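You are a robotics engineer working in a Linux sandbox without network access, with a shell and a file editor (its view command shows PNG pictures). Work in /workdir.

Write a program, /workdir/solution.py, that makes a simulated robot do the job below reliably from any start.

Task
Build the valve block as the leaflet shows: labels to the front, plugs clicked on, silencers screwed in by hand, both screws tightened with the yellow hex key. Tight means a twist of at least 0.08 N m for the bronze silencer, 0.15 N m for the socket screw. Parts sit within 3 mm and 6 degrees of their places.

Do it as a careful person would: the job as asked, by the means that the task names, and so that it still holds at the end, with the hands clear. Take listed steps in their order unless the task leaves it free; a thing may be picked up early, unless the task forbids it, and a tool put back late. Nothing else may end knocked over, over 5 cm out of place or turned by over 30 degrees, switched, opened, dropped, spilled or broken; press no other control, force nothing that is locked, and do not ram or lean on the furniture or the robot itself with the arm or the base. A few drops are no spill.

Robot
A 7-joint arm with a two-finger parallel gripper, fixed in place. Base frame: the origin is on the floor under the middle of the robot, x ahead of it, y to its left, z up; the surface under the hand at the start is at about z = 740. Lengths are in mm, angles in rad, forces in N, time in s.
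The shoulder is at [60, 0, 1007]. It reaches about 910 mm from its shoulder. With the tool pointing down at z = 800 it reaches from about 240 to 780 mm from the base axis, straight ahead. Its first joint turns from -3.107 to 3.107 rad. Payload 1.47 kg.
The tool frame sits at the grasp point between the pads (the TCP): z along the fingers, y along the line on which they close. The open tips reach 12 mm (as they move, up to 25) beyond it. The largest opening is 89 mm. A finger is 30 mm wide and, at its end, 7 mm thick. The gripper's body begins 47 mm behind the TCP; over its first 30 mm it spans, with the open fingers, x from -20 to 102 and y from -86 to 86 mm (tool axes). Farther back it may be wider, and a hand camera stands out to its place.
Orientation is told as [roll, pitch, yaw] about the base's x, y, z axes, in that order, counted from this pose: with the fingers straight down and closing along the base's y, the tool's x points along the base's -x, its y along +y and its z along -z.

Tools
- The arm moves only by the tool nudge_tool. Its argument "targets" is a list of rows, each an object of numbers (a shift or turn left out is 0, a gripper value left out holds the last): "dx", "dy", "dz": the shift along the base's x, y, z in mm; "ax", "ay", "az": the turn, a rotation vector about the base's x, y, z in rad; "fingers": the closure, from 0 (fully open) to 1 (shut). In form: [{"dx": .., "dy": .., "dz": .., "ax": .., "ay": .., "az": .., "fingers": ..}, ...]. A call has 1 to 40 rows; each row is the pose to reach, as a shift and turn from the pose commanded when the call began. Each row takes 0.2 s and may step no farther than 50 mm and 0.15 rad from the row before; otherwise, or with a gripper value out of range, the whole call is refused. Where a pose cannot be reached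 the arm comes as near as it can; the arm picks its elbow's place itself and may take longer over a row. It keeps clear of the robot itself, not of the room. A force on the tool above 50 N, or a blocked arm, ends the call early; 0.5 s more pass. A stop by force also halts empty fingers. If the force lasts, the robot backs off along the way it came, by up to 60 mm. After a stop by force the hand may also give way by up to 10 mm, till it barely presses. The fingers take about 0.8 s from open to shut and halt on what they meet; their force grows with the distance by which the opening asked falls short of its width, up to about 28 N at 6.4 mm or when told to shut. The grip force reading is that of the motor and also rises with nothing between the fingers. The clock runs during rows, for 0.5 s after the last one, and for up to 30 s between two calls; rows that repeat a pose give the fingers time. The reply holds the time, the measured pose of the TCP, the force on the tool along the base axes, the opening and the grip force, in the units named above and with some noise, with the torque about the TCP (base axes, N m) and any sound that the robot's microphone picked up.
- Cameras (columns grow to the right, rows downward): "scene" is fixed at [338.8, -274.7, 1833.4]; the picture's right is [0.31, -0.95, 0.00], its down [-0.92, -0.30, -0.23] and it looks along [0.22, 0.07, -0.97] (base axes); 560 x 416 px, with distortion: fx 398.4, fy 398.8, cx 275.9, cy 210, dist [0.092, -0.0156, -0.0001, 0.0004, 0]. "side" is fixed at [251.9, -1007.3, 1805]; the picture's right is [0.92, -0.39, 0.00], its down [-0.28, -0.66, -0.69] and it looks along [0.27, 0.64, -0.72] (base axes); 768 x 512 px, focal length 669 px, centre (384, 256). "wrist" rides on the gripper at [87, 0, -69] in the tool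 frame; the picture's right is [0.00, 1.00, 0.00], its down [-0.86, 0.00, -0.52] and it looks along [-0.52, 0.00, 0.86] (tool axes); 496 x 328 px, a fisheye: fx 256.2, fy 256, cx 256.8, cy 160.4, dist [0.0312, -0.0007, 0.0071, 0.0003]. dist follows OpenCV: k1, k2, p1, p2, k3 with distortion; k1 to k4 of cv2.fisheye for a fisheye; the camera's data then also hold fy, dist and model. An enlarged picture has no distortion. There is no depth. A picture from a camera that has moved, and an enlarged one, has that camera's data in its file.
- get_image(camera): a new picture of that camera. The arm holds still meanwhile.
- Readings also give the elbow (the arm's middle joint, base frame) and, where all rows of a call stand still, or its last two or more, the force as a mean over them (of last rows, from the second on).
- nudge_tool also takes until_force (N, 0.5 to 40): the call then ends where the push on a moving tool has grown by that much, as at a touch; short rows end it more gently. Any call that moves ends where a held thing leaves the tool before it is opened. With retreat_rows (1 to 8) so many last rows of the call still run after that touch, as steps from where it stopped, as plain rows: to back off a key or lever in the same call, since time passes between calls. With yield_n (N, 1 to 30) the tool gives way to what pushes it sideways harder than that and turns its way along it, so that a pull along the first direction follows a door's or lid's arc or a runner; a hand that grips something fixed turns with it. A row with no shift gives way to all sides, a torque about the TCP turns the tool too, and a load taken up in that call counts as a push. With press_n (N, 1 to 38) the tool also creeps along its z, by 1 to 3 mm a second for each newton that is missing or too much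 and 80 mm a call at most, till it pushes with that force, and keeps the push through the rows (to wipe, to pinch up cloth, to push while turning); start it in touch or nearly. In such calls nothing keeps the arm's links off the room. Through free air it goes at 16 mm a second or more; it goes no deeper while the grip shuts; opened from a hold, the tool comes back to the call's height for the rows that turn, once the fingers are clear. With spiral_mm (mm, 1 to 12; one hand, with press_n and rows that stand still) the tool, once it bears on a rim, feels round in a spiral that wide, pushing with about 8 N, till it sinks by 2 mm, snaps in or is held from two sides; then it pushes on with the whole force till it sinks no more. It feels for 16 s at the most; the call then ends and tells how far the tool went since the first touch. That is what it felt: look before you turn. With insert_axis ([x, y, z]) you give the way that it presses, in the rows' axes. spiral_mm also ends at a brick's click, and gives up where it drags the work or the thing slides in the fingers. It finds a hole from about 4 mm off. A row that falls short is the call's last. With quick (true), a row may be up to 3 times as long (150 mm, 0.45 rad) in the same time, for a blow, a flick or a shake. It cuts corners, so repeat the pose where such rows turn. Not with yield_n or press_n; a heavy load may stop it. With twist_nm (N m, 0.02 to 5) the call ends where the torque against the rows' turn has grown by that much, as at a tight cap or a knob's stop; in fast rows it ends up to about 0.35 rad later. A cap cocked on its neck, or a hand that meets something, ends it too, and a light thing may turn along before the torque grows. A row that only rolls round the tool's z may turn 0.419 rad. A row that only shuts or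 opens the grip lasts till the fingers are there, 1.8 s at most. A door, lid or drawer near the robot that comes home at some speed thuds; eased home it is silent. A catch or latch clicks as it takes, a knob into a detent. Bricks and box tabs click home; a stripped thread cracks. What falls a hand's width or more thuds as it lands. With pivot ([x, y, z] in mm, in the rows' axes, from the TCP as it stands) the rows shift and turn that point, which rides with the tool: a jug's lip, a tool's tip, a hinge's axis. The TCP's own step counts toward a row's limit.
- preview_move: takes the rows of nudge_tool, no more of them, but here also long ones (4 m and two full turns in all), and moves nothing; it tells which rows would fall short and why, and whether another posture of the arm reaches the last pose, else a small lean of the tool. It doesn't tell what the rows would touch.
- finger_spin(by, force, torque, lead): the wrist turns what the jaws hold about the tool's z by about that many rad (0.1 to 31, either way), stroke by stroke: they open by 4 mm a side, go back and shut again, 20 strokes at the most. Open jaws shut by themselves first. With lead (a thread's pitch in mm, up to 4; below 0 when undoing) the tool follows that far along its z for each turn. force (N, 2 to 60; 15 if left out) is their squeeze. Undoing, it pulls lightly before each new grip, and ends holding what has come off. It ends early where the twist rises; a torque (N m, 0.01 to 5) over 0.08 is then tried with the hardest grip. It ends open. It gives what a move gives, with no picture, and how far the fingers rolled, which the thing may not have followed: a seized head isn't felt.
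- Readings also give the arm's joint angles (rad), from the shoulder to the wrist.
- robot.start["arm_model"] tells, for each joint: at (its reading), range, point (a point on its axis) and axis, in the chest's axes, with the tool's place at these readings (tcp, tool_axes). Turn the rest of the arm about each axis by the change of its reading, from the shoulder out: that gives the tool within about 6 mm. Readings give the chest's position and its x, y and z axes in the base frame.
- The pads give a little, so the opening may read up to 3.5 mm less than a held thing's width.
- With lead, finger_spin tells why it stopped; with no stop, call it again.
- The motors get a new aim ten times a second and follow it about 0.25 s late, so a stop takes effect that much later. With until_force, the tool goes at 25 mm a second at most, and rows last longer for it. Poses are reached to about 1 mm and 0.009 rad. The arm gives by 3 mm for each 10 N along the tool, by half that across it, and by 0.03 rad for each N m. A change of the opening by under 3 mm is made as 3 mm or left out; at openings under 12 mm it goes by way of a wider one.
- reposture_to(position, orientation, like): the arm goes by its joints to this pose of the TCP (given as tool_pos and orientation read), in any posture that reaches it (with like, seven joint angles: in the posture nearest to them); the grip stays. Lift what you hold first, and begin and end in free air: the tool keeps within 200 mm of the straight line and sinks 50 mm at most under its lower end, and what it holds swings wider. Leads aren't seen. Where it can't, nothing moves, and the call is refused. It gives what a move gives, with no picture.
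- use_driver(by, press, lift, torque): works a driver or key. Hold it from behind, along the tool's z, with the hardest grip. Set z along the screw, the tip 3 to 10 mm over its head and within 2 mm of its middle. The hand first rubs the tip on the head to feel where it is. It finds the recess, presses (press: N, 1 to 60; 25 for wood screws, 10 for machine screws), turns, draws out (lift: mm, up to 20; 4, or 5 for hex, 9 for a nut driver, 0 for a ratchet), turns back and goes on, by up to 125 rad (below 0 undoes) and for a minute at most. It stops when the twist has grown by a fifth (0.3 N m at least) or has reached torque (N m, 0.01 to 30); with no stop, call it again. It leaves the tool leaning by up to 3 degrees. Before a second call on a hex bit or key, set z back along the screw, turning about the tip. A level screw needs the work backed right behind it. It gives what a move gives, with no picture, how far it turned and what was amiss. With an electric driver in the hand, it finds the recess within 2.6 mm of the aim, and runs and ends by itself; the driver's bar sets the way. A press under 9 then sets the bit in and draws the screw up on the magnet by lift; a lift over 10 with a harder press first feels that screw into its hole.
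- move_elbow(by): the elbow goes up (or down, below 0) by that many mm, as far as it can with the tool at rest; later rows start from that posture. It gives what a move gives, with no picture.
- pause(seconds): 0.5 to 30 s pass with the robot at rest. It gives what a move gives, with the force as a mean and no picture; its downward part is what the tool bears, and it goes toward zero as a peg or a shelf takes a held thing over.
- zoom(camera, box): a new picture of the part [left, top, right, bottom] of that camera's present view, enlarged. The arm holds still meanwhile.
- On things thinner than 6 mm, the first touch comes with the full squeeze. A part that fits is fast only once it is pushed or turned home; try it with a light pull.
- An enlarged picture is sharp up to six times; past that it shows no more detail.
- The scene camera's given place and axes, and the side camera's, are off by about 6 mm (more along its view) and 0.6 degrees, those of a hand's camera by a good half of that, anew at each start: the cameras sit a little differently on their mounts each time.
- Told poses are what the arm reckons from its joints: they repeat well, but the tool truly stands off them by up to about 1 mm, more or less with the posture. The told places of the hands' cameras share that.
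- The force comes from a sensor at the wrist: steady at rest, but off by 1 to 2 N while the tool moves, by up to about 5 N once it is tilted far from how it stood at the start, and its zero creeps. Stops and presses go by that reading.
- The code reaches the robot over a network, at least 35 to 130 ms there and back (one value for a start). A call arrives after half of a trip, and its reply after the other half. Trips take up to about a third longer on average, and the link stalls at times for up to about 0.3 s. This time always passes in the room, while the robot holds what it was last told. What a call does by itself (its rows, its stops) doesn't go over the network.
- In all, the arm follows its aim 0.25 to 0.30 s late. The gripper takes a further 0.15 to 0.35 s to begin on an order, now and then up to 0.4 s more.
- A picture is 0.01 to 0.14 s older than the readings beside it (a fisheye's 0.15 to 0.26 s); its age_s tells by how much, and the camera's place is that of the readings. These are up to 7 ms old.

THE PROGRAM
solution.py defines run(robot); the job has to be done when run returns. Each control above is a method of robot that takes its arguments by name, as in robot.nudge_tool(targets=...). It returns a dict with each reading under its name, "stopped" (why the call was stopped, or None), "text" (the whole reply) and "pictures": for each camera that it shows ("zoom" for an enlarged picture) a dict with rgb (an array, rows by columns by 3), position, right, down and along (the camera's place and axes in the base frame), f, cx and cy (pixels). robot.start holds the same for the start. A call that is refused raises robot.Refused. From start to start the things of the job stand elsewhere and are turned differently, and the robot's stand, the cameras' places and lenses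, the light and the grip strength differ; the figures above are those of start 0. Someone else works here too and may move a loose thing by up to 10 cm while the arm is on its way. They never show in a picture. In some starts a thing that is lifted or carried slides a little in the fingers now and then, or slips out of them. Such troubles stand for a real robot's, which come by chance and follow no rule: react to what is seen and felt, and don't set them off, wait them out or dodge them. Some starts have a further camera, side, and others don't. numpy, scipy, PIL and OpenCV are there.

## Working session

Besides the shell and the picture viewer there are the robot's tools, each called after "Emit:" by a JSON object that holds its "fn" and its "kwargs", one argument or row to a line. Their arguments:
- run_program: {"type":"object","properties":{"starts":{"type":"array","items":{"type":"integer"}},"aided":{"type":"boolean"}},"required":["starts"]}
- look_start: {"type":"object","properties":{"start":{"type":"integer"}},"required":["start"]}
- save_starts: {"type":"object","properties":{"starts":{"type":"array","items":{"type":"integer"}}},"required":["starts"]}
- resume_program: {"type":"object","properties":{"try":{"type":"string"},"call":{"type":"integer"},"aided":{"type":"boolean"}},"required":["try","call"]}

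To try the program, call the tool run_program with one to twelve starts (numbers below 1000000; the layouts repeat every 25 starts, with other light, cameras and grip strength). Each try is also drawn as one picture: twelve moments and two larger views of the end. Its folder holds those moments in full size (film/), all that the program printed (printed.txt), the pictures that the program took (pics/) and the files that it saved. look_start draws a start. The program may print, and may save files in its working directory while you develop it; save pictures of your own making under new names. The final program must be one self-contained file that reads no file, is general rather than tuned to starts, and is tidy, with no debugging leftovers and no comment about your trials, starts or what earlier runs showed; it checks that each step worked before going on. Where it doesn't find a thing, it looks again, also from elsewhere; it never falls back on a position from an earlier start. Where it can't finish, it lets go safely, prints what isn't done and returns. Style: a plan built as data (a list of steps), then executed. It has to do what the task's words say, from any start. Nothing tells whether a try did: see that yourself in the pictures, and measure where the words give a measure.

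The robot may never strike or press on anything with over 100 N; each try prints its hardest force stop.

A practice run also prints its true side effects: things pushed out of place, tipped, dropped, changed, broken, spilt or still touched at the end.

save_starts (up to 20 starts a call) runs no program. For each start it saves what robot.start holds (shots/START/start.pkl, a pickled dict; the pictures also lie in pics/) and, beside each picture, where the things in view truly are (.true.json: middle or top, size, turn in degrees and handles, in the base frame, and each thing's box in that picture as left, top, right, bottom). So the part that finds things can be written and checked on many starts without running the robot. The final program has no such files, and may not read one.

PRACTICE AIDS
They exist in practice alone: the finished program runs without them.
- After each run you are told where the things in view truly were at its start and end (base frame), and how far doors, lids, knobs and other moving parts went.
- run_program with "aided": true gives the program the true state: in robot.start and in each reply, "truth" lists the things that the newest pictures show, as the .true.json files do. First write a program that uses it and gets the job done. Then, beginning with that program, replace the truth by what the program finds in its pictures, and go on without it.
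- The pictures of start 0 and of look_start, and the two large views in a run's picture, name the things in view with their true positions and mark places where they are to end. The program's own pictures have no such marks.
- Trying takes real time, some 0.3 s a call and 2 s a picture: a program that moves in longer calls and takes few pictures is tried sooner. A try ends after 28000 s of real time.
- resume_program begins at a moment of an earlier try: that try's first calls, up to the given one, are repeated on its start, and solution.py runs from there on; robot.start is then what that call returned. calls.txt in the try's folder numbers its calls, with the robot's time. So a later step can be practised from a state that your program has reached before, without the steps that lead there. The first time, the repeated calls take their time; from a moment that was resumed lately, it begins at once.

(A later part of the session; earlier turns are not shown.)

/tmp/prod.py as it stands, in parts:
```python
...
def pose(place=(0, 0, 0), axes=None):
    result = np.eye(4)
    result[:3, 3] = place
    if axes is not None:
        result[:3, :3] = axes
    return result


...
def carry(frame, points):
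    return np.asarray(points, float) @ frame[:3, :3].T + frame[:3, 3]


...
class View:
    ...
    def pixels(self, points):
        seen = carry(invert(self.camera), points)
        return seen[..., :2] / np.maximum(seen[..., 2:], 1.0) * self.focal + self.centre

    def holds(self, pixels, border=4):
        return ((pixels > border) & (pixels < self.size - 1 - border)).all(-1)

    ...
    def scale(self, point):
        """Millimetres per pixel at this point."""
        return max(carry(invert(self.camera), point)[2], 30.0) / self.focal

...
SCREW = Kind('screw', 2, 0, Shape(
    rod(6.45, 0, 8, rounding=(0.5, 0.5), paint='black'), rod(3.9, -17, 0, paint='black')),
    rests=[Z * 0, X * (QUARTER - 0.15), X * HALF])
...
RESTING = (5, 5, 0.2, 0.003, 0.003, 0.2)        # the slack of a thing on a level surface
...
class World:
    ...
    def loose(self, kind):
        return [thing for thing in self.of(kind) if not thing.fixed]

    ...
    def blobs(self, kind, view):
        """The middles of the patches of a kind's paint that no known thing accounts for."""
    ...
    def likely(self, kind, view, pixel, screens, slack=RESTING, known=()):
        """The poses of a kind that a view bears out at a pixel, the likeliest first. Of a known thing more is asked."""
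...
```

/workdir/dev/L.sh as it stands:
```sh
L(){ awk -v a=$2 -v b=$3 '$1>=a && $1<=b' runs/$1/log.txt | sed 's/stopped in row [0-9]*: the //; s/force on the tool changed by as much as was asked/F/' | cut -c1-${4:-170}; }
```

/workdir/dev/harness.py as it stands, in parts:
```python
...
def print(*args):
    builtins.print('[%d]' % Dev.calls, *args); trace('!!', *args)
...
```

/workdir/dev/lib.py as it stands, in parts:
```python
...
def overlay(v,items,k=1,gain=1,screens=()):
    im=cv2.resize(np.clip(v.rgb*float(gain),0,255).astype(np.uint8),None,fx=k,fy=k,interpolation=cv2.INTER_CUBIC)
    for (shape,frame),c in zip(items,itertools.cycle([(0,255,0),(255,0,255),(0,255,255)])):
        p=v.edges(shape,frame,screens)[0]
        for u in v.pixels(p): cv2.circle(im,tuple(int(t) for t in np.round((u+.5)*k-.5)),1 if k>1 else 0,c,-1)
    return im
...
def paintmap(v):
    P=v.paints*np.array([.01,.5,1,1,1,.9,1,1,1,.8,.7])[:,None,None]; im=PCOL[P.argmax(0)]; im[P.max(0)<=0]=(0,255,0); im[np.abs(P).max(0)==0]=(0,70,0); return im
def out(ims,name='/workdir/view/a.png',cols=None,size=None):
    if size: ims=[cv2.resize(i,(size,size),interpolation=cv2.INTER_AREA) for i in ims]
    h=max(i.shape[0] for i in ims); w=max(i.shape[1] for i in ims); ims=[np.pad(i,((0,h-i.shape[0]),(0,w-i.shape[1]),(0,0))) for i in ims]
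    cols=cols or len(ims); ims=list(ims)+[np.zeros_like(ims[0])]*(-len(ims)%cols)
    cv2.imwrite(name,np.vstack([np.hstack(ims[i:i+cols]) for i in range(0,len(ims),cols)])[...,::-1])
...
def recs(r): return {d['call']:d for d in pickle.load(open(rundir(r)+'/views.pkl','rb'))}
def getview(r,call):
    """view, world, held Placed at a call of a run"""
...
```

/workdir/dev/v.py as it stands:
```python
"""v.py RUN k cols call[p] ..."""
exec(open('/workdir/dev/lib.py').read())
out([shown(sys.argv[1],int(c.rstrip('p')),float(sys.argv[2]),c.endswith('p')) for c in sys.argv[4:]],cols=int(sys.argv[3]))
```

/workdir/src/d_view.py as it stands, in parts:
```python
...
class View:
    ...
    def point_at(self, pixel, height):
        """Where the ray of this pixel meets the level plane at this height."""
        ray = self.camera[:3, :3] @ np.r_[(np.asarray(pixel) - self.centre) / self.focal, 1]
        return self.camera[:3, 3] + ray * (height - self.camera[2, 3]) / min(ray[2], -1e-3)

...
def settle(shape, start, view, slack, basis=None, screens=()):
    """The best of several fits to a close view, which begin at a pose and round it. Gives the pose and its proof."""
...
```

```bash
cd /workdir; . dev/L.sh; L 041_start347 368 410 200 | grep -v " base \| over "; L 041_start347 570 1220 200 | grep -v " base \| over \| wind \| seek \| eased \| pushed " | cut -c1-190 | head -150
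```

```text
 370  707.0 measured clamp bar [-0.38 -0.36 -0.02] [-0.39  0.85 -0.18][-0.005  0.001 -0.002] P(a4337 s1.00 p0.97 e0.99 m933)
 370  707.0 ==== step 16 start the left screw in its post cpu 87
 372  710.7 examined screw <[ 605.1 -414.   766.1] yaw 3.08 zz 1.00> P(a177 s1.00 p0.99 e0.98 m90) [(0, 0), (1, 0), (1, 0)]
 372  710.7 pick screw <[ 605.1 -414.   766.1] yaw 2.76 zz 1.00> 13 <[ 0.  0. 27.] yaw 1.57 zz -1.00> None
 375  715.7 before closing P(a183 s1.00 p0.99 e0.97 m89) 1.196
 378  719.8 !! start the left screw in its post: the fingers did not find the screw as it was seen
 380  722.2 examined screw <[ 587.  -450.6  766.2] yaw -2.85 zz 1.00> P(a177 s1.00 p0.98 e0.98 m90) [(0, 0), (0, 0), (1, 0)]
 380  722.2 pick screw <[ 587.  -450.6  766.2] yaw 2.58 zz 1.00> 13 <[ 0.  0. 27.] yaw 1.57 zz -1.00> None
 383  727.3 before closing P(a183 s1.00 p0.99 e0.98 m90) 0.175
 386  731.5 !! start the left screw in its post: the fingers did not find the screw as it was seen
 388  733.6 examined screw <[ 586.7 -449.8  765.8] yaw -0.56 zz 1.00> P(a179 s1.00 p0.98 e0.99 m91) [(0, 1), (0, 0), (3, 1)]
 388  733.6 pick screw <[ 586.7 -449.8  765.8] yaw 2.58 zz 1.00> 13 <[ 0.  0. 27.] yaw 1.57 zz -1.00> None
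 391  738.6 before closing P(a183 s1.00 p0.99 e0.98 m90) 0.222
 394  742.9 !! start the left screw in its post: the fingers did not find the screw as it was seen
 396  745.2 examined screw <[ 604.1 -412.3  765.8] yaw -0.25 zz 1.00> P(a179 s1.00 p0.99 e0.99 m91) [(0, 0), (1, 0), (1, 0)]
 398  747.8 examined screw <[ 604.4 -412.5  765.8] yaw -3.12 zz 1.00> P(a179 s1.00 p1.00 e0.98 m90) [(0, 0), (1, 0), (1, 0)]
 400  750.4 examined screw <[ 604.5 -412.5  765.9] yaw -0.02 zz 1.00> P(a179 s1.00 p1.00 e0.99 m92) [(2, 0), (2, 0), (2, 0)]
 400  750.4 pick screw <[ 604.5 -412.5  765.9] yaw -2.48 zz 1.00> 13 <[ 0.  0. 27.] yaw 1.57 zz -1.00> None
 403  755.5 before closing P(a183 s1.00 p1.00 e0.96 m88) 0.516
 406  759.7 >> held thing left the tool
 407  760.7 !! start the left screw in its post: the screw slipped out of the fingers
 573 1107.1 tip 0.020 107.428
 573 1107.1 held 0 [0.67 0.28 0.  ][ 0.001 -0.007 -0.   ] P(a726 s0.51 p0.94 e0.94 m211) P(a726 s0.51 p0.94 e0.94 m211)
 577 1113.4 rim -0.273 F
 577 1113.4 EXPERIMENT: key left in the socket
 579 1115.8 >> heard: thud
 582 1119.3 !! tighten the left screw with the key: the hex key slipped out of the fingers
 588 1128.6 noticed hex key <[523.8 423.1 743.3] yaw -0.11 zz 0.05> P(a1265 s0.63 p0.93 e0.85 m169)
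 591 1133.2 examined hex key <[521.1 424.6 743.5] yaw -0.12 zz 0.05> P(a3116 s1.00 p0.88 e0.89 m493) [(11, 0), (355, 192)]
 591 1133.2 pick hex key <[521.1 424.8 743.7] yaw -0.12 zz 0.04> 76 <[ 0.  15.9 92.3] yaw -1.57 zz -0.50> None
 594 1137.8 before closing P(a3131 s1.00 p0.93 e0.74 m414) 1.144
 601 1150.5 tip -0.280 39.718
 601 1150.5 held 0 [-20.12   0.16  -3.56][ 0.003  0.211 -0.002] P(a2957 s0.91 p0.98 e0.66 m378) P(a2957 s0.91 p0.98 e0.66 m378)
 602 1151.8 !! tighten the left screw with the key: the hex key has slid in the fingers
 605 1154.1 tip -0.290 40.562
 605 1154.1 held 0 [-27.41   0.12  -4.12][ 0.001  0.287 -0.   ] P(a2964 s0.91 p0.96 e0.66 m367) P(a2964 s0.91 p0.96 e0.66 m367)
 606 1155.3 !! tighten the left screw with the key: the hex key has slid in the fingers
 609 1157.6 tip -0.300 37.794
 609 1157.6 held 0 [-2.27  0.01  0.02][-0.001  0.023  0.   ] P(a2926 s0.91 p0.98 e0.81 m466) P(a2926 s0.91 p0.98 e0.81 m466)
 613 1163.6 rim -0.245 F
 616 1165.7 tip -0.295 40.252
 616 1165.7 held 0 [-25.48   0.19  -4.16][-0.002  0.267  0.   ] P(a2973 s0.91 p0.94 e0.63 m342) P(a2973 s0.91 p0.94 e0.63 m342)
 617 1167.1 !! tighten the left screw with the key: the hex key has slid in the fingers
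 620 1169.2 tip -0.300 40.517
 620 1169.2 held 0 [-2.61 -0.2   0.03][-0.     0.027 -0.   ] P(a2940 s0.91 p0.98 e0.71 m410) P(a2940 s0.91 p0.98 e0.71 m410)
 624 1175.0 rim -0.073 F
 627 1177.1 tip -0.290 37.232
 627 1177.1 held 0 [-25.19   0.03  -4.01][ 0.001  0.264 -0.   ] P(a2973 s0.91 p0.93 e0.64 m343) P(a2973 s0.91 p0.93 e0.64 m343)
 628 1178.4 !! tighten the left screw with the key: the hex key has slid in the fingers
 631 1180.4 tip -0.300 40.782
 631 1180.4 held 0 [-2.41 -0.05  0.03][-0.001  0.025  0.   ] P(a2943 s0.91 p0.98 e0.70 m403) P(a2943 s0.91 p0.98 e0.70 m403)
 635 1186.3 rim 0.206 F
 638 1188.4 tip -0.295 38.627
 638 1188.4 held 0 [-25.97   0.02  -4.19][-0.     0.272 -0.   ] P(a2967 s0.91 p0.94 e0.64 m342) P(a2967 s0.91 p0.94 e0.64 m342)
 639 1189.6 !! tighten the left screw with the key: the hex key has slid in the fingers
 642 1191.7 tip -0.305 40.067
 642 1191.7 held 0 [-2.51  0.09  0.03][-0.002  0.026  0.001] P(a2928 s0.91 p0.96 e0.72 m399) P(a2928 s0.91 p0.96 e0.72 m399)
 646 1197.6 rim -0.147 F
 649 1199.7 tip -0.295 37.742
 649 1199.7 held 0 [-25.68  -0.1   -4.16][ 0.001  0.269 -0.   ] P(a2970 s0.91 p0.93 e0.65 m347) P(a2970 s0.91 p0.93 e0.65 m347)
 650 1201.1 !! tighten the left screw with the key: the hex key has slid in the fingers
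 653 1203.2 tip -0.300 40.208
 653 1203.2 held 0 [-2.35 -0.07  0.02][ 0.001  0.024 -0.   ] P(a2941 s0.91 p0.97 e0.71 m403) P(a2941 s0.91 p0.97 e0.71 m403)
 657 1208.9 rim -0.270 F
 660 1211.0 tip -0.285 38.116
 660 1211.0 held 0 [-24.6    0.03  -3.92][-0.001  0.258 -0.   ] P(a2978 s0.91 p0.95 e0.63 m347) P(a2978 s0.91 p0.95 e0.63 m347)
 661 1212.3 !! tighten the left screw with the key: the hex key has slid in the fingers
 665 1217.6 held 0 [-0.19 -0.08 -2.86][-0.     0.03  -0.002] P(a2918 s0.91 p0.92 e0.68 m359) P(a2918 s0.91 p0.92 e0.68 m359)
 672 1228.4 examined hex key <[ 442.6 -239.4  743.5] yaw 1.57 zz 0.05> P(a2922 s1.00 p0.96 e0.89 m535) [(0, 0)]
 672 1228.4 pick hex key <[ 442.5 -239.4  743.7] yaw 1.57 zz 0.04> 76 <[ 0.  11.2 98. ] yaw -1.57 zz -0.09> <[ 402.9 -240.   743.3] yaw 1.57 zz 0.05>
 675 1234.0 before closing P(a3316 s1.00 p0.85 e0.72 m381) 0.904
 679 1239.1 held 0 [ 0.1  -0.01  3.79][-0.001 -0.039 -0.002] P(a3005 s0.91 p0.85 e0.57 m259) P(a3005 s0.91 p0.85 e0.57 m259)
 686 1252.1 examined hex key <[ 404.2 -240.2  743.5] yaw 1.57 zz 0.05> P(a2051 s1.00 p0.94 e0.93 m488) [(0, 0), (249, 191)]
 686 1252.1 pick hex key <[ 404.2 -240.2  743.6] yaw 1.57 zz 0.05> 76 <[ 0.  16.2 97.6] yaw 1.57 zz -0.77> None
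 689 1256.9 before closing P(a2106 s1.00 p0.94 e0.95 m522) 0.554
 696 1271.6 tip 0.040 76.285
 696 1271.6 held 0 [ 0.45  0.11 -0.02][-0.    -0.005  0.   ] P(a983 s0.47 p1.00 e0.95 m346) P(a983 s0.47 p1.00 e0.95 m346)
 700 1277.8 rim -0.197 F
 703 1279.9 tip 0.010 77.322
 703 1279.9 held 0 [-1.18  0.03  0.01][-0.001  0.012 -0.   ] P(a1449 s0.70 p0.97 e0.96 m406) P(a1449 s0.70 p0.97 e0.96 m406)
 706 1283.9 tap [0. 0. 0.] [ 0.77 -0.22  4.54] [ 1.6 -0.5  1.9]
 715 1294.4 tip -0.030 126.990
 715 1294.4 held 0 [-0.83 -0.29 -0.02][-0.001  0.009 -0.001] P(a1442 s0.69 p0.98 e0.96 m425) P(a1442 s0.69 p0.98 e0.96 m425)
 718 1299.8 tap [-0.3  0.   0. ] [ 0.77 -0.25  4.23] [ 1.2 -0.6  2.2]
 727 1310.2 tip -0.010 139.911
 727 1310.2 held 0 [ 0.7  -0.17 -0.  ][ 0.001 -0.007  0.002] P(a1446 s0.69 p0.97 e0.91 m388) P(a1446 s0.69 p0.97 e0.91 m388)
 730 1315.7 tap [-0.3  0.   0. ] [-0.08 -0.32  4.36] [ 1.3 -0.5  2. ]
 739 1326.1 tip 0.000 137.374
 739 1326.1 held 0 [-0.11 -0.02 -0.  ][0.001 0.001 0.001] P(a1445 s0.69 p0.97 e0.82 m331) P(a1445 s0.69 p0.97 e0.82 m331)
 742 1331.5 tap [-0.3  0.6  0. ] [0.43 0.67 4.17] [ 1.4 -0.6  2.1]
 752 1343.8 tip 0.000 135.263
 752 1343.8 held 0 [-0.4   0.09 -0.  ][-0.     0.004  0.001] P(a1443 s0.69 p0.96 e0.86 m354) P(a1443 s0.69 p0.96 e0.86 m354)
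 755 1349.5 tap [-0.6  0.3  0. ] [-0.39  0.81  3.97] [ 1.2 -0.3  1.8]
 765 1361.9 tip 0.000 136.240
 765 1361.9 held 0 [-0.5   0.08 -0.  ][-0.     0.005  0.   ] P(a1441 s0.69 p0.97 e0.92 m390) P(a1441 s0.69 p0.97 e0.92 m390)
 768 1367.6 tap [-0.9 -0.3  0. ] [ 0.19 -0.11  4.07] [ 1.  -0.6  2.2]
 782 1385.4 tip 0.040 112.818
 782 1385.4 held 0 [ 0.93  0.1  -0.02][-0.001 -0.01   0.001] P(a1010 s0.49 p0.96 e0.93 m336) P(a1010 s0.49 p0.96 e0.93 m336)
 785 1389.9 tap [0. 0. 0.] [0.29 0.25 3.98] [ 1.5 -0.2  2.1]
 798 1405.9 tip 0.030 74.541
 798 1405.9 held 0 [ 0.91  0.   -0.01][ 0.    -0.009  0.003] P(a1470 s0.71 p0.95 e0.92 m370) P(a1470 s0.71 p0.95 e0.92 m370)
 801 1410.0 tap [0. 0. 0.] [-0.62  0.14  3.98] [ 1.1 -0.3  2.1]
 811 1422.3 tip -0.045 135.444
 811 1422.3 held 0 [-0.42  0.02 -0.03][-0.     0.004 -0.   ] P(a1921 s0.92 p0.98 e0.93 m443) P(a1921 s0.92 p0.98 e0.93 m443)
 814 1427.8 tap [0.3 0.  0. ] [ 1.02 -0.55  3.94] [ 1.2 -0.1  2.1]
 824 1440.1 tip -0.005 130.784
 824 1440.1 held 0 [-0.05  0.5   0.01][-0.004  0.001 -0.001] P(a1443 s0.69 p0.98 e0.73 m276) P(a1443 s0.69 p0.98 e0.73 m276)
 827 1445.8 tap [0. 0. 0.] [ 0.27 -0.31  4.02] [ 1.5 -0.1  1.9]
 839 1461.0 tip 0.040 63.710
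 839 1461.0 held 0 [-1.28 -0.1   0.03][-0.003  0.013  0.001] P(a1141 s0.55 p0.93 e0.77 m252) P(a1141 s0.55 p0.93 e0.77 m252)
 842 1465.2 tap [0. 0. 0.] [ 0.52 -0.04  4.01] [ 1.2 -0.3  1.9]
 852 1477.5 tip -0.055 143.337
 852 1477.5 held 0 [-0.89 -0.29 -0.06][0.002 0.009 0.001] P(a1922 s0.92 p0.97 e0.80 m358) P(a1922 s0.92 p0.97 e0.80 m358)
 855 1483.1 tap [-0.3  0.   0. ] [-0.11  0.43  3.96] [ 1.2 -0.4  2.2]
 868 1499.5 tip 0.055 99.085
 868 1499.5 held 0 [ 1.38 -0.14 -0.02][ 0.003 -0.014  0.003] P(a1475 s0.71 p0.96 e0.94 m384) P(a1475 s0.71 p0.96 e0.94 m384)
 871 1503.9 tap [0. 0. 0.] [ 0.3  -0.39  3.81] [ 1.2 -0.4  2. ]
 881 1516.3 tip -0.055 118.753
 881 1516.3 held 0 [-0.39 -0.05 -0.04][0.002 0.004 0.002] P(a1919 s0.92 p0.99 e0.82 m376) P(a1919 s0.92 p0.99 e0.82 m376)
 884 1522.0 tap [-0.3  0.3  0. ] [0.91 0.54 3.92] [ 0.9 -0.1  2.3]
 898 1539.3 tip 0.050 93.755
 898 1539.3 held 0 [ 0.92 -0.04 -0.02][ 0.002 -0.01   0.001] P(a1027 s0.49 p0.93 e0.92 m327) P(a1027 s0.49 p0.93 e0.92 m327)
 901 1543.6 tap [0. 0. 0.] [0.56 0.4  3.75] [ 1.  -0.1  2. ]
 915 1560.9 tip 0.070 97.948
 915 1560.9 held 0 [ 2.45 -0.11 -0.06][ 0.002 -0.025 -0.002] P(a1491 s0.72 p0.94 e0.84 m327) P(a1491 s0.72 p0.94 e0.84 m327)
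 918 1566.0 tap [0. 0. 0.] [ 0.09 -0.51 -3.11] [ 1.2 -0.5  1.3]
 924 1575.3 tip -0.110 54.868
 924 1575.3 held 0 [0.48 0.26 0.07][ 0.003 -0.005  0.004] P(a1584 s0.75 p0.99 e0.74 m305) P(a1584 s0.75 p0.99 e0.74 m305)
 925 1576.7 !! tighten the left screw with the key: the hex key has slid in the fingers
 926 1578.5 REFUSED reposture_to it found no way there; nothing moved
 931 1587.1 tip 0.035 76.162
 931 1587.1 held 0 [ 4.49  0.45 -0.05][-0.001 -0.046  0.   ] P(a478 s0.23 p1.00 e0.97 m209) P(a478 s0.23 p1.00 e0.97 m209)
 934 1592.1 rim 0.242 F
 937 1594.2 tip 0.005 93.163
 937 1594.2 held 0 [0.6  0.16 0.01][-0.003 -0.006 -0.   ] P(a477 s0.22 p0.98 e0.94 m199) P(a477 s0.22 p0.98 e0.94 m199)
 940 1598.4 tap [0. 0. 0.] [0.67 0.1  4.18] [ 1.  -0.3  1.8]
 953 1615.3 tip 0.000 85.963
 953 1615.3 held 0 [ 0.28 -0.11  0.  ][ 0.    -0.003 -0.   ] P(a476 s0.22 p0.98 e0.96 m204) P(a476 s0.22 p0.98 e0.96 m204)
 955 1619.2 tap [0. 0. 0.] [ 0.18  0.63 -0.36] [1.  0.2 2.4]
 968 1631.9 measured screw [-0.74  0.57 -0.  ] [ 0.19  0.15 -0.1 ][-0.     0.     0.001] P(a176 s1.00 p0.64 e0.95 m73)
 968 1631.9 ==== step 21 tighten the right screw with the key cpu 130
 972 1637.8 tip 0.000 97.984
 972 1637.8 held 0 [0.59 0.01 0.  ][-0.    -0.006 -0.   ] P(a514 s0.24 p1.00 e0.97 m224) P(a514 s0.24 p1.00 e0.97 m224)
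 976 1643.5 rim 0.415 F
 979 1645.6 tip 0.000 80.591
 979 1645.6 held 0 [-0.13 -0.08  0.  ][ 0.001  0.001 -0.   ] P(a516 s0.24 p0.99 e0.92 m278) P(a516 s0.24 p0.99 e0.92 m278)
 983 1657.7 tap [0. 0. 0.] [ 0.33 -0.47 -0.47] [0.3 0.4 5.8]
 988 1668.6 examined hex key <[ 773.8 -366.9  747.9] yaw 1.83 zz 1.00> P(a2275 s1.00 p0.97 e0.88 m345) [(0, 0), (0, 0), (0, 0)]
 988 1668.6 pick hex key <[ 774.  -366.8  747.8] yaw 1.83 zz 1.00> 76 <[ 0.  16.2 93.7] yaw -1.57 zz -0.57> <[ 502.8 -329.7  743.3] yaw 2.75 zz 0.05>
 991 1674.0 before closing P(a2935 s1.00 p0.97 e0.92 m423) 0.468
 997 1682.7 held 0 [ 0.   -0.29  0.14][ 0.002 -0.001 -0.005] P(a2641 s0.90 p0.95 e0.76 m376) P(a2641 s0.90 p0.95 e0.76 m376)
1005 1697.5 examined hex key <[ 503.  -329.2  743.5] yaw 2.75 zz 0.05> P(a2055 s1.00 p0.95 e0.92 m481) [(2, 0), (238, 191)]
1005 1697.5 pick hex key <[ 503.  -329.2  743.7] yaw 2.75 zz 0.05> 76 <[ 0.  16.2 97.6] yaw 1.57 zz -0.77> None
1008 1702.3 before closing P(a2107 s1.00 p0.94 e0.82 m430) 0.741
1015 1715.9 tip 0.045 94.752
1015 1715.9 held 0 [ 0.57  0.44 -0.02][ 0.002 -0.006 -0.   ] P(a486 s0.23 p1.00 e0.97 m212) P(a486 s0.23 p1.00 e0.97 m212)
1019 1722.0 rim 0.522 F
1022 1724.0 tip 0.000 87.883
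1022 1724.0 held 0 [ 0.65 -0.05  0.01][ 0.002 -0.007  0.   ] P(a522 s0.25 p1.00 e0.97 m222) P(a522 s0.25 p1.00 e0.97 m222)
1024 1727.2 tap [0. 0. 0.] [0.04 0.17 4.23] [1.3 0.2 2.5]
1033 1739.1 tip -0.010 98.232
1033 1739.1 held 0 [1.72 0.34 0.03][-0.003 -0.018 -0.   ] P(a520 s0.25 p1.00 e0.90 m193) P(a520 s0.25 p1.00 e0.90 m193)
1036 1743.2 tap [0. 0. 0.] [0.08 0.06 4.18] [1.1 0.  2.3]
1050 1760.5 tip -0.010 102.511
1050 1760.5 held 0 [ 1.41 -0.    0.02][-0.    -0.015 -0.   ] P(a479 s0.23 p1.00 e0.95 m208) P(a479 s0.23 p1.00 e0.95 m208)
1053 1764.6 tap [0. 0. 0.] [1.4  0.74 4.25] [1.4 0.  2.3]
1062 1775.1 tip 0.005 133.198
1062 1775.1 held 0 [ 0.13 -0.03  0.  ][ 0.    -0.001 -0.   ] P(a478 s0.23 p0.99 e0.97 m210) P(a478 s0.23 p0.99 e0.97 m210)
1065 1780.6 tap [0. 0. 0.] [0.32 0.01 2.71] [0.9 0.4 1.5]
1072 1790.5 tip 0.010 121.824
1072 1790.5 held 0 [-0.03  0.11  0.  ][-0.002  0.    -0.   ] P(a478 s0.23 p1.00 e0.95 m206) P(a478 s0.23 p1.00 e0.95 m206)
```

```bash
cd /workdir; grep zoom runs/041_start323/calls.txt | awk '$1>=403 {printf "%s ",$1}'; echo; python3 - <<'EOF'
exec(open('/workdir/dev/lib.py').read())
r='041_start323'; ims=[]; p=np.array([513,-415,746.])
for c in sorted(recs(r)):
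    if c<405: continue
    v,W,held=getview(r,c); px=v.pixels(p)
    if not v.holds(px[None])[0]: continue
    h=45/v.scale(p); x,y=px
    M=np.array([[100/h,0,100-x*100/h],[0,100/h,100-y*100/h]])
    im=cv2.warpAffine(np.clip(v.rgb*float(min(2.5,150/np.percentile(v.rgb,70))),0,255).astype(np.uint8),M,(200,200),flags=cv2.INTER_CUBIC)
    cv2.putText(im,'%d %.2f'%(c,v.scale(p)),(3,14),0,0.5,(255,255,0),1); ims.append(im)
out(ims[:32],cols=8)
EOF
cp view/a.png view/b.png; python3 dev/v.py 041_start347 0.8 3 601 616 609; cat src/c_kin.py
```

```text
408 411 413 416 420 424 432 435 437 475 478 482 486 489 492 495 497 500 503 506 509 512 516 519 522 525 527 530 533 536 539 543 546 549 552 555 558 561 565 568 571 574 578 582 585 588 591 593 596 599 602 605 609 612 615 618 621 623 626 629 632 636 639 642 645 648 650 653 656 659 662 665 669 672 675 678 682 685 688 691 695 
# ---------------------------------------------------------------- the arm's geometry

BENCH = 740.0
SHOULDER = np.array([60.0, 0.0, 1007.0])
UPPER_ARM, FOREARM = (293.0, 52.5), (342.5, -77.5)      # along each link and across it
WRIST_ACROSS, WRIST_ALONG = 76.0, 246.8                 # from the wrist joint to the TCP
STRETCH = 643.0                                         # farthest the wrist joint is sent from the shoulder
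ROLL_LIMIT = 2.9                                        # of the last joint, with room to spare
HAND_DOWN = np.diag([-1.0, 1.0, -1.0])


def joints_for(tool, stretch=STRETCH, roll_limit=ROLL_LIMIT):
    """The elbow-up joint angles that put the tool at this pose, or None."""
    upper, fore = math.hypot(*UPPER_ARM), math.hypot(*FOREARM)
    along = tool[:3, 2]
    root = tool[:3, 3] - WRIST_ALONG * along - SHOULDER
    forearm = np.array([root[0], root[1], 0.0])
    for _ in range(25):
        out = forearm - (forearm @ along) * along
        out /= norm(out) + 1e-9
        wrist = root - WRIST_ACROSS * out
        span = min(max(norm(wrist), 100.0), upper + fore - 1e-3)
        swing = heading(wrist)
        pitch = math.atan2(math.hypot(wrist[0], wrist[1]), wrist[2])
        lift = pitch - math.acos((upper ** 2 + span ** 2 - fore ** 2) / (2 * upper * span))
        drop = pitch + math.acos((fore ** 2 + span ** 2 - upper ** 2) / (2 * fore * span))
        lift, drop = lift - math.atan2(*UPPER_ARM[::-1]), drop - math.atan2(*FOREARM[::-1])
        before = forearm
        forearm = np.array([math.sin(drop) * math.cos(swing), math.sin(drop) * math.sin(swing), math.cos(drop)])
        if norm(forearm - before) < 1e-3:
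            break
    else:
        return None
    bend = math.acos(np.clip(forearm @ along, -1, 1))
    if not 200 < norm(wrist) <= stretch or bend < 0.3:
        return None
    hinge, elbow = np.cross(out, along), np.array([-math.sin(swing), math.cos(swing), 0.0])
    forearm_roll = math.atan2(np.cross(elbow, hinge) @ forearm, elbow @ hinge)
    roll = math.atan2(np.cross(out, tool[:3, 0]) @ along, out @ tool[:3, 0])
    if abs(roll) > roll_limit or abs(forearm_roll) > 1.9:
        return None
    return np.array([swing, lift, 0.0, drop - lift, forearm_roll, bend, roll])


def tool_at(joints):
    """The tool's pose at these joint angles."""
    frame = pose(SHOULDER)
    links = [(Z, (0, 0, 0)), (Y, (0, 0, 0)), (Z, (UPPER_ARM[1], 0, UPPER_ARM[0])),
             (Y, (FOREARM[1], 0, FOREARM[0])), (Z, (0, 0, 0)), (Y, (-WRIST_ACROSS, 0, WRIST_ALONG)), (Z, (0, 0, 0))]
    for (axis, reach), angle in zip(links, joints):
        frame = frame @ pose(axes=turn(axis * angle)) @ pose(reach)
    return frame @ pose(axes=turn(Z * math.pi))


def hand_down(place, yaw):
    return pose(place, turn(Z * yaw) @ HAND_DOWN)


def tip_depth(opening):
    """How far the finger tips reach beyond the TCP at this opening."""
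    return math.sqrt(55 ** 2 - (opening / 2 - 9) ** 2) - 30
```

View /workdir/view/b.png

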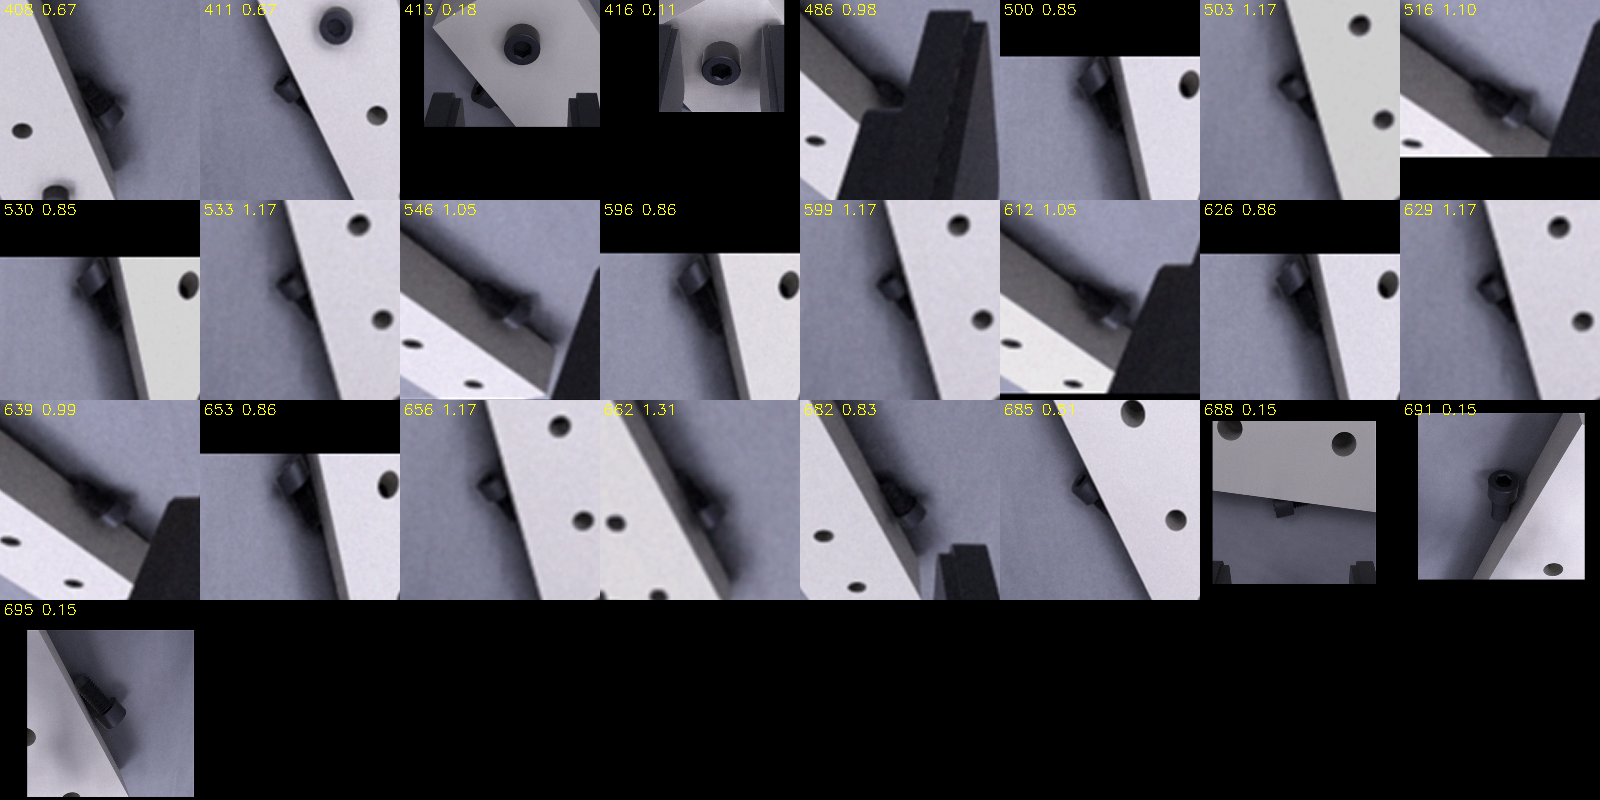

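View /workdir/view/a.png

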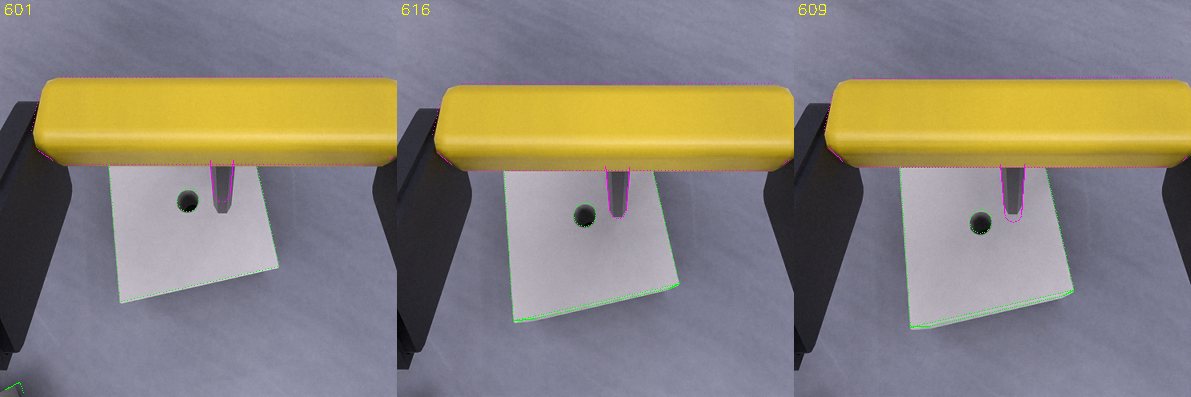

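```bash
cd /workdir; sed -n 1,94p src/d_view.py; cat > dev/s1.py <<'EOF'
exec(open('/workdir/dev/lib.py').read())
r='041_start323'; ims=[]
v,W,_=getview(r,691); true=[t for t in W.loose(SCREW)][0].pose; print(true)
for c in (408,682,685,688,691,695):
    v,W,_=getview(r,c); W.things=[t for t in W.things if t.fixed or t.kind is not SCREW]; W.upset=True
    f,p=settle(SCREW.shape,true,v,RESTING,screens=W.things)
    print(c,np.round(f[:3,3],1),np.round(p,2),'blobs',[np.round(v.point_at(b,746)[:2]) for b in W.blobs(SCREW,v)])
    px=v.pixels(carry(true,SCREW.heart)); t=time.time()
    print('   ',[(np.round(g.pose[:3,3]),round(g.pose[2,2],2),np.round(g.proof[2:],2)) for g in W.likely(SCREW,v,px,W.things)][:3],time.time()-t)
    ims+=[overlay(v,[(SCREW.shape,f)],gain=2,screens=W.things),paintmap(v)]
out(ims,cols=4,size=400)
EOF
python3 dev/s1.py
```

```text
# ---------------------------------------------------------------- pictures

# Each paint's hue and the half width round it (degrees), and its least and most saturation, with the bench as grey.
HUES = {'blue': (222, 22, 0.45, 2), 'navy': (226, 26, 0.14, 0.75), 'red': (0, 13, 0.38, 2), 'orange': (25, 13, 0.33, 2),
        'yellow': (53, 17, 0.3, 2), 'brass': (47, 21, 0.3, 2), 'bronze': (27, 12, 0.2, 0.58)}
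EDGE_BIAS = 0.12
Placed = namedtuple('Placed', 'shape pose')
Proof = namedtuple('Proof', 'area shown paint edges merit')


def ramp(values, middle, width):
    return np.clip((values - middle) / width + 0.5, 0, 1)


def coarse(spacing):
    """The nearest of a few standard spacings, so that sampled shapes can be reused."""
    return 2 ** (round(3 * math.log2(spacing)) / 3)


@functools.lru_cache(maxsize=None)
def fingers(opening):
    """The fingers and their links at an opening in whole millimetres, in the tool frame."""
    tip = tip_depth(opening)
    return Shape(*(block(width, outer - inner, tip - back, tip - front, (0, side * (opening + inner + outer) / 2))
                   for width, inner, outer, front, back in ((30, 0.6, 7, 0, 18), (30, 0.6, 14, 17, 45),
                                                            (34, 2, 26, 36, 60), (34, 2, 55, 48, 90))
                   for side in (-1, 1)))


class Eye:
    """The hand's camera: its pose in the tool frame, as told and as calibrated, its lens and its colour cast."""

    def __init__(self, picture, tool):
        self.lens = picture
        axes = np.c_[picture['right'], picture['down'], picture['along']]
        self.mount = invert(tool) @ pose(picture['position'], axes)
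        self.mount[:3, :3] = turn(turn_of(self.mount))
        self.told, self.cast = self.mount, np.ones(3, np.float32)

    def box(self, seen, radius):
        """The part of the fisheye picture that holds a ball, whose middle is given in the camera's frame."""
        lens, off = self.lens, math.atan2(norm(seen[:2]), seen[2])
        middle = np.array([lens['cx'], lens['cy']]) + lens['f'] * off * level(heading(seen))[:2]
        size = np.array(lens['rgb'].shape[1::-1])
        half = np.clip(lens['f'] * math.atan2(radius, norm(seen)), 35, size.min() / 2)
        middle = np.clip(middle, half, size - half)
        return [int(round(side)) for side in (*(middle - half), *(middle + half))]


class View:
    """An undistorted picture from the hand's camera, with the pose and opening that the hand had."""

    def __init__(self, picture, tool, opening, eye):
        self.rgb = picture['rgb']
        self.focal, self.centre = picture['f'], np.array([picture['cx'], picture['cy']])
        self.size = np.array(self.rgb.shape[1::-1])
        self.tool, self.eye, self.fingers = tool, eye, Placed(fingers(round(opening)), tool)
        self.smooth = cv2.GaussianBlur(np.sqrt(self.rgb.astype(np.float32) + 8) * 16, (0, 0), 0.7)
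        self.grain = float(np.median(np.linalg.norm(np.diff(self.smooth, axis=1), axis=2)))

    @property
    def camera(self):
        return self.tool @ self.eye.mount

    def pixels(self, points):
        seen = carry(invert(self.camera), points)
        return seen[..., :2] / np.maximum(seen[..., 2:], 1.0) * self.focal + self.centre

    def holds(self, pixels, border=4):
        return ((pixels > border) & (pixels < self.size - 1 - border)).all(-1)

    def brightness(self, points):
        columns, rows = np.clip(np.round(self.pixels(points)), 0, self.size - 1).astype(int).T
        return self.smooth[rows, columns].max(1)

    def point_at(self, pixel, height):
        """Where the ray of this pixel meets the level plane at this height."""
        ray = self.camera[:3, :3] @ np.r_[(np.asarray(pixel) - self.centre) / self.focal, 1]
        return self.camera[:3, 3] + ray * (height - self.camera[2, 3]) / min(ray[2], -1e-3)

    def scale(self, point):
        """Millimetres per pixel at this point."""
        return max(carry(invert(self.camera), point)[2], 30.0) / self.focal

    def covered(self, placed, grown):
        """The mask of the pixels that these placed shapes cover, grown by some pixels."""
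        mask = np.zeros(self.size[::-1], np.uint8)
        for thing in placed:
            for piece in thing.shape.pieces:
                corners = np.clip(self.pixels(carry(thing.pose, corners_of(piece))), -20000, 20000)
                cv2.fillConvexPoly(mask, cv2.convexHull(np.round(corners).astype(np.int32)), 1)
        return cv2.dilate(mask, np.ones((2 * grown + 1,) * 2, np.uint8)) > 0

    def hidden(self, points, screens):
[[  -0.76141521    0.07571565    0.64382763  514.69532439]
 [  -0.64764628   -0.13221039   -0.75038304 -418.63991196]
 [   0.02830496   -0.98832563    0.14970396  746.28340665]
 [   0.            0.            0.            1.        ]]
408 [ 514.  -418.9  746.3] [253.84   1.     1.     0.72  78.9 ] blobs [array([ 442., -313.]), array([ 444., -348.]), array([ 461., -390.]), array([ 495., -480.])]
    [(array([ 509., -408.,  746.]), np.float64(0.15), array([ 1.  ,  0.56, 27.68])), (array([ 505., -401.,  746.]), np.float64(0.15), array([ 0.99,  0.47, 10.78])), (array([ 510., -410.,  748.]), np.float64(-1.0), array([  0.99,   0.45, -41.04]))] 0.15763282775878906
682 [ 514.9 -418.5  746.3] [254.21   1.     1.     0.74  93.46] blobs [array([ 601., -222.]), array([ 445., -356.]), array([ 461., -399.])]
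    [(array([ 512., -402.,  757.]), np.float64(1.0), array([ 0.98,  0.58, 43.69])), (array([ 510., -408.,  746.]), np.float64(0.15), array([ 0.99,  0.64, 42.27])), (array([ 508., -404.,  746.]), np.float64(0.15), array([ 1.  ,  0.57, 33.78]))] 0.12390542030334473
685 [ 514.9 -418.2  746.3] [131.18   1.     0.97   0.81  52.78] blobs [array([ 495., -450.]), array([ 604., -227.]), array([ 604., -194.]), array([ 604., -160.]), array([ 518., -419.])]
    [(array([ 515., -418.,  746.]), np.float64(0.15), array([ 0.95,  0.66, 30.23])), (array([ 512., -415.,  746.]), np.float64(0.15), array([ 0.91,  0.56, 13.55])), (array([ 517., -423.,  746.]), np.float64(0.15), array([0.94, 0.47, 0.3 ]))] 0.17671537399291992
688 [ 514.7 -418.6  746.3] [66.88  1.    0.99  0.89 43.11] blobs [array([ 481., -413.]), array([ 519., -419.])]
    [(array([ 515., -419.,  746.]), np.float64(0.15), array([ 0.99,  0.93, 44.15])), (array([ 514., -423.,  746.]), np.float64(0.15), array([0.99, 0.57, 9.71])), (array([ 512., -421.,  746.]), np.float64(0.15), array([0.98, 0.53, 5.83]))] 0.30419421195983887
691 [ 514.9 -418.1  746.3] [248.72   1.     0.99   0.85 101.18] blobs []
    [(array([ 517., -421.,  748.]), np.float64(-1.0), array([ 0.99,  0.6 , 38.84])), (array([ 514., -421.,  746.]), np.float64(0.15), array([ 1.  ,  0.56, 38.42]))] 0.2512068748474121
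695 [ 514.9 -418.5  746.3] [250.4    1.     0.99   0.87 117.83] blobs [array([ 509., -410.])]
    [] 1.0458440780639648
```

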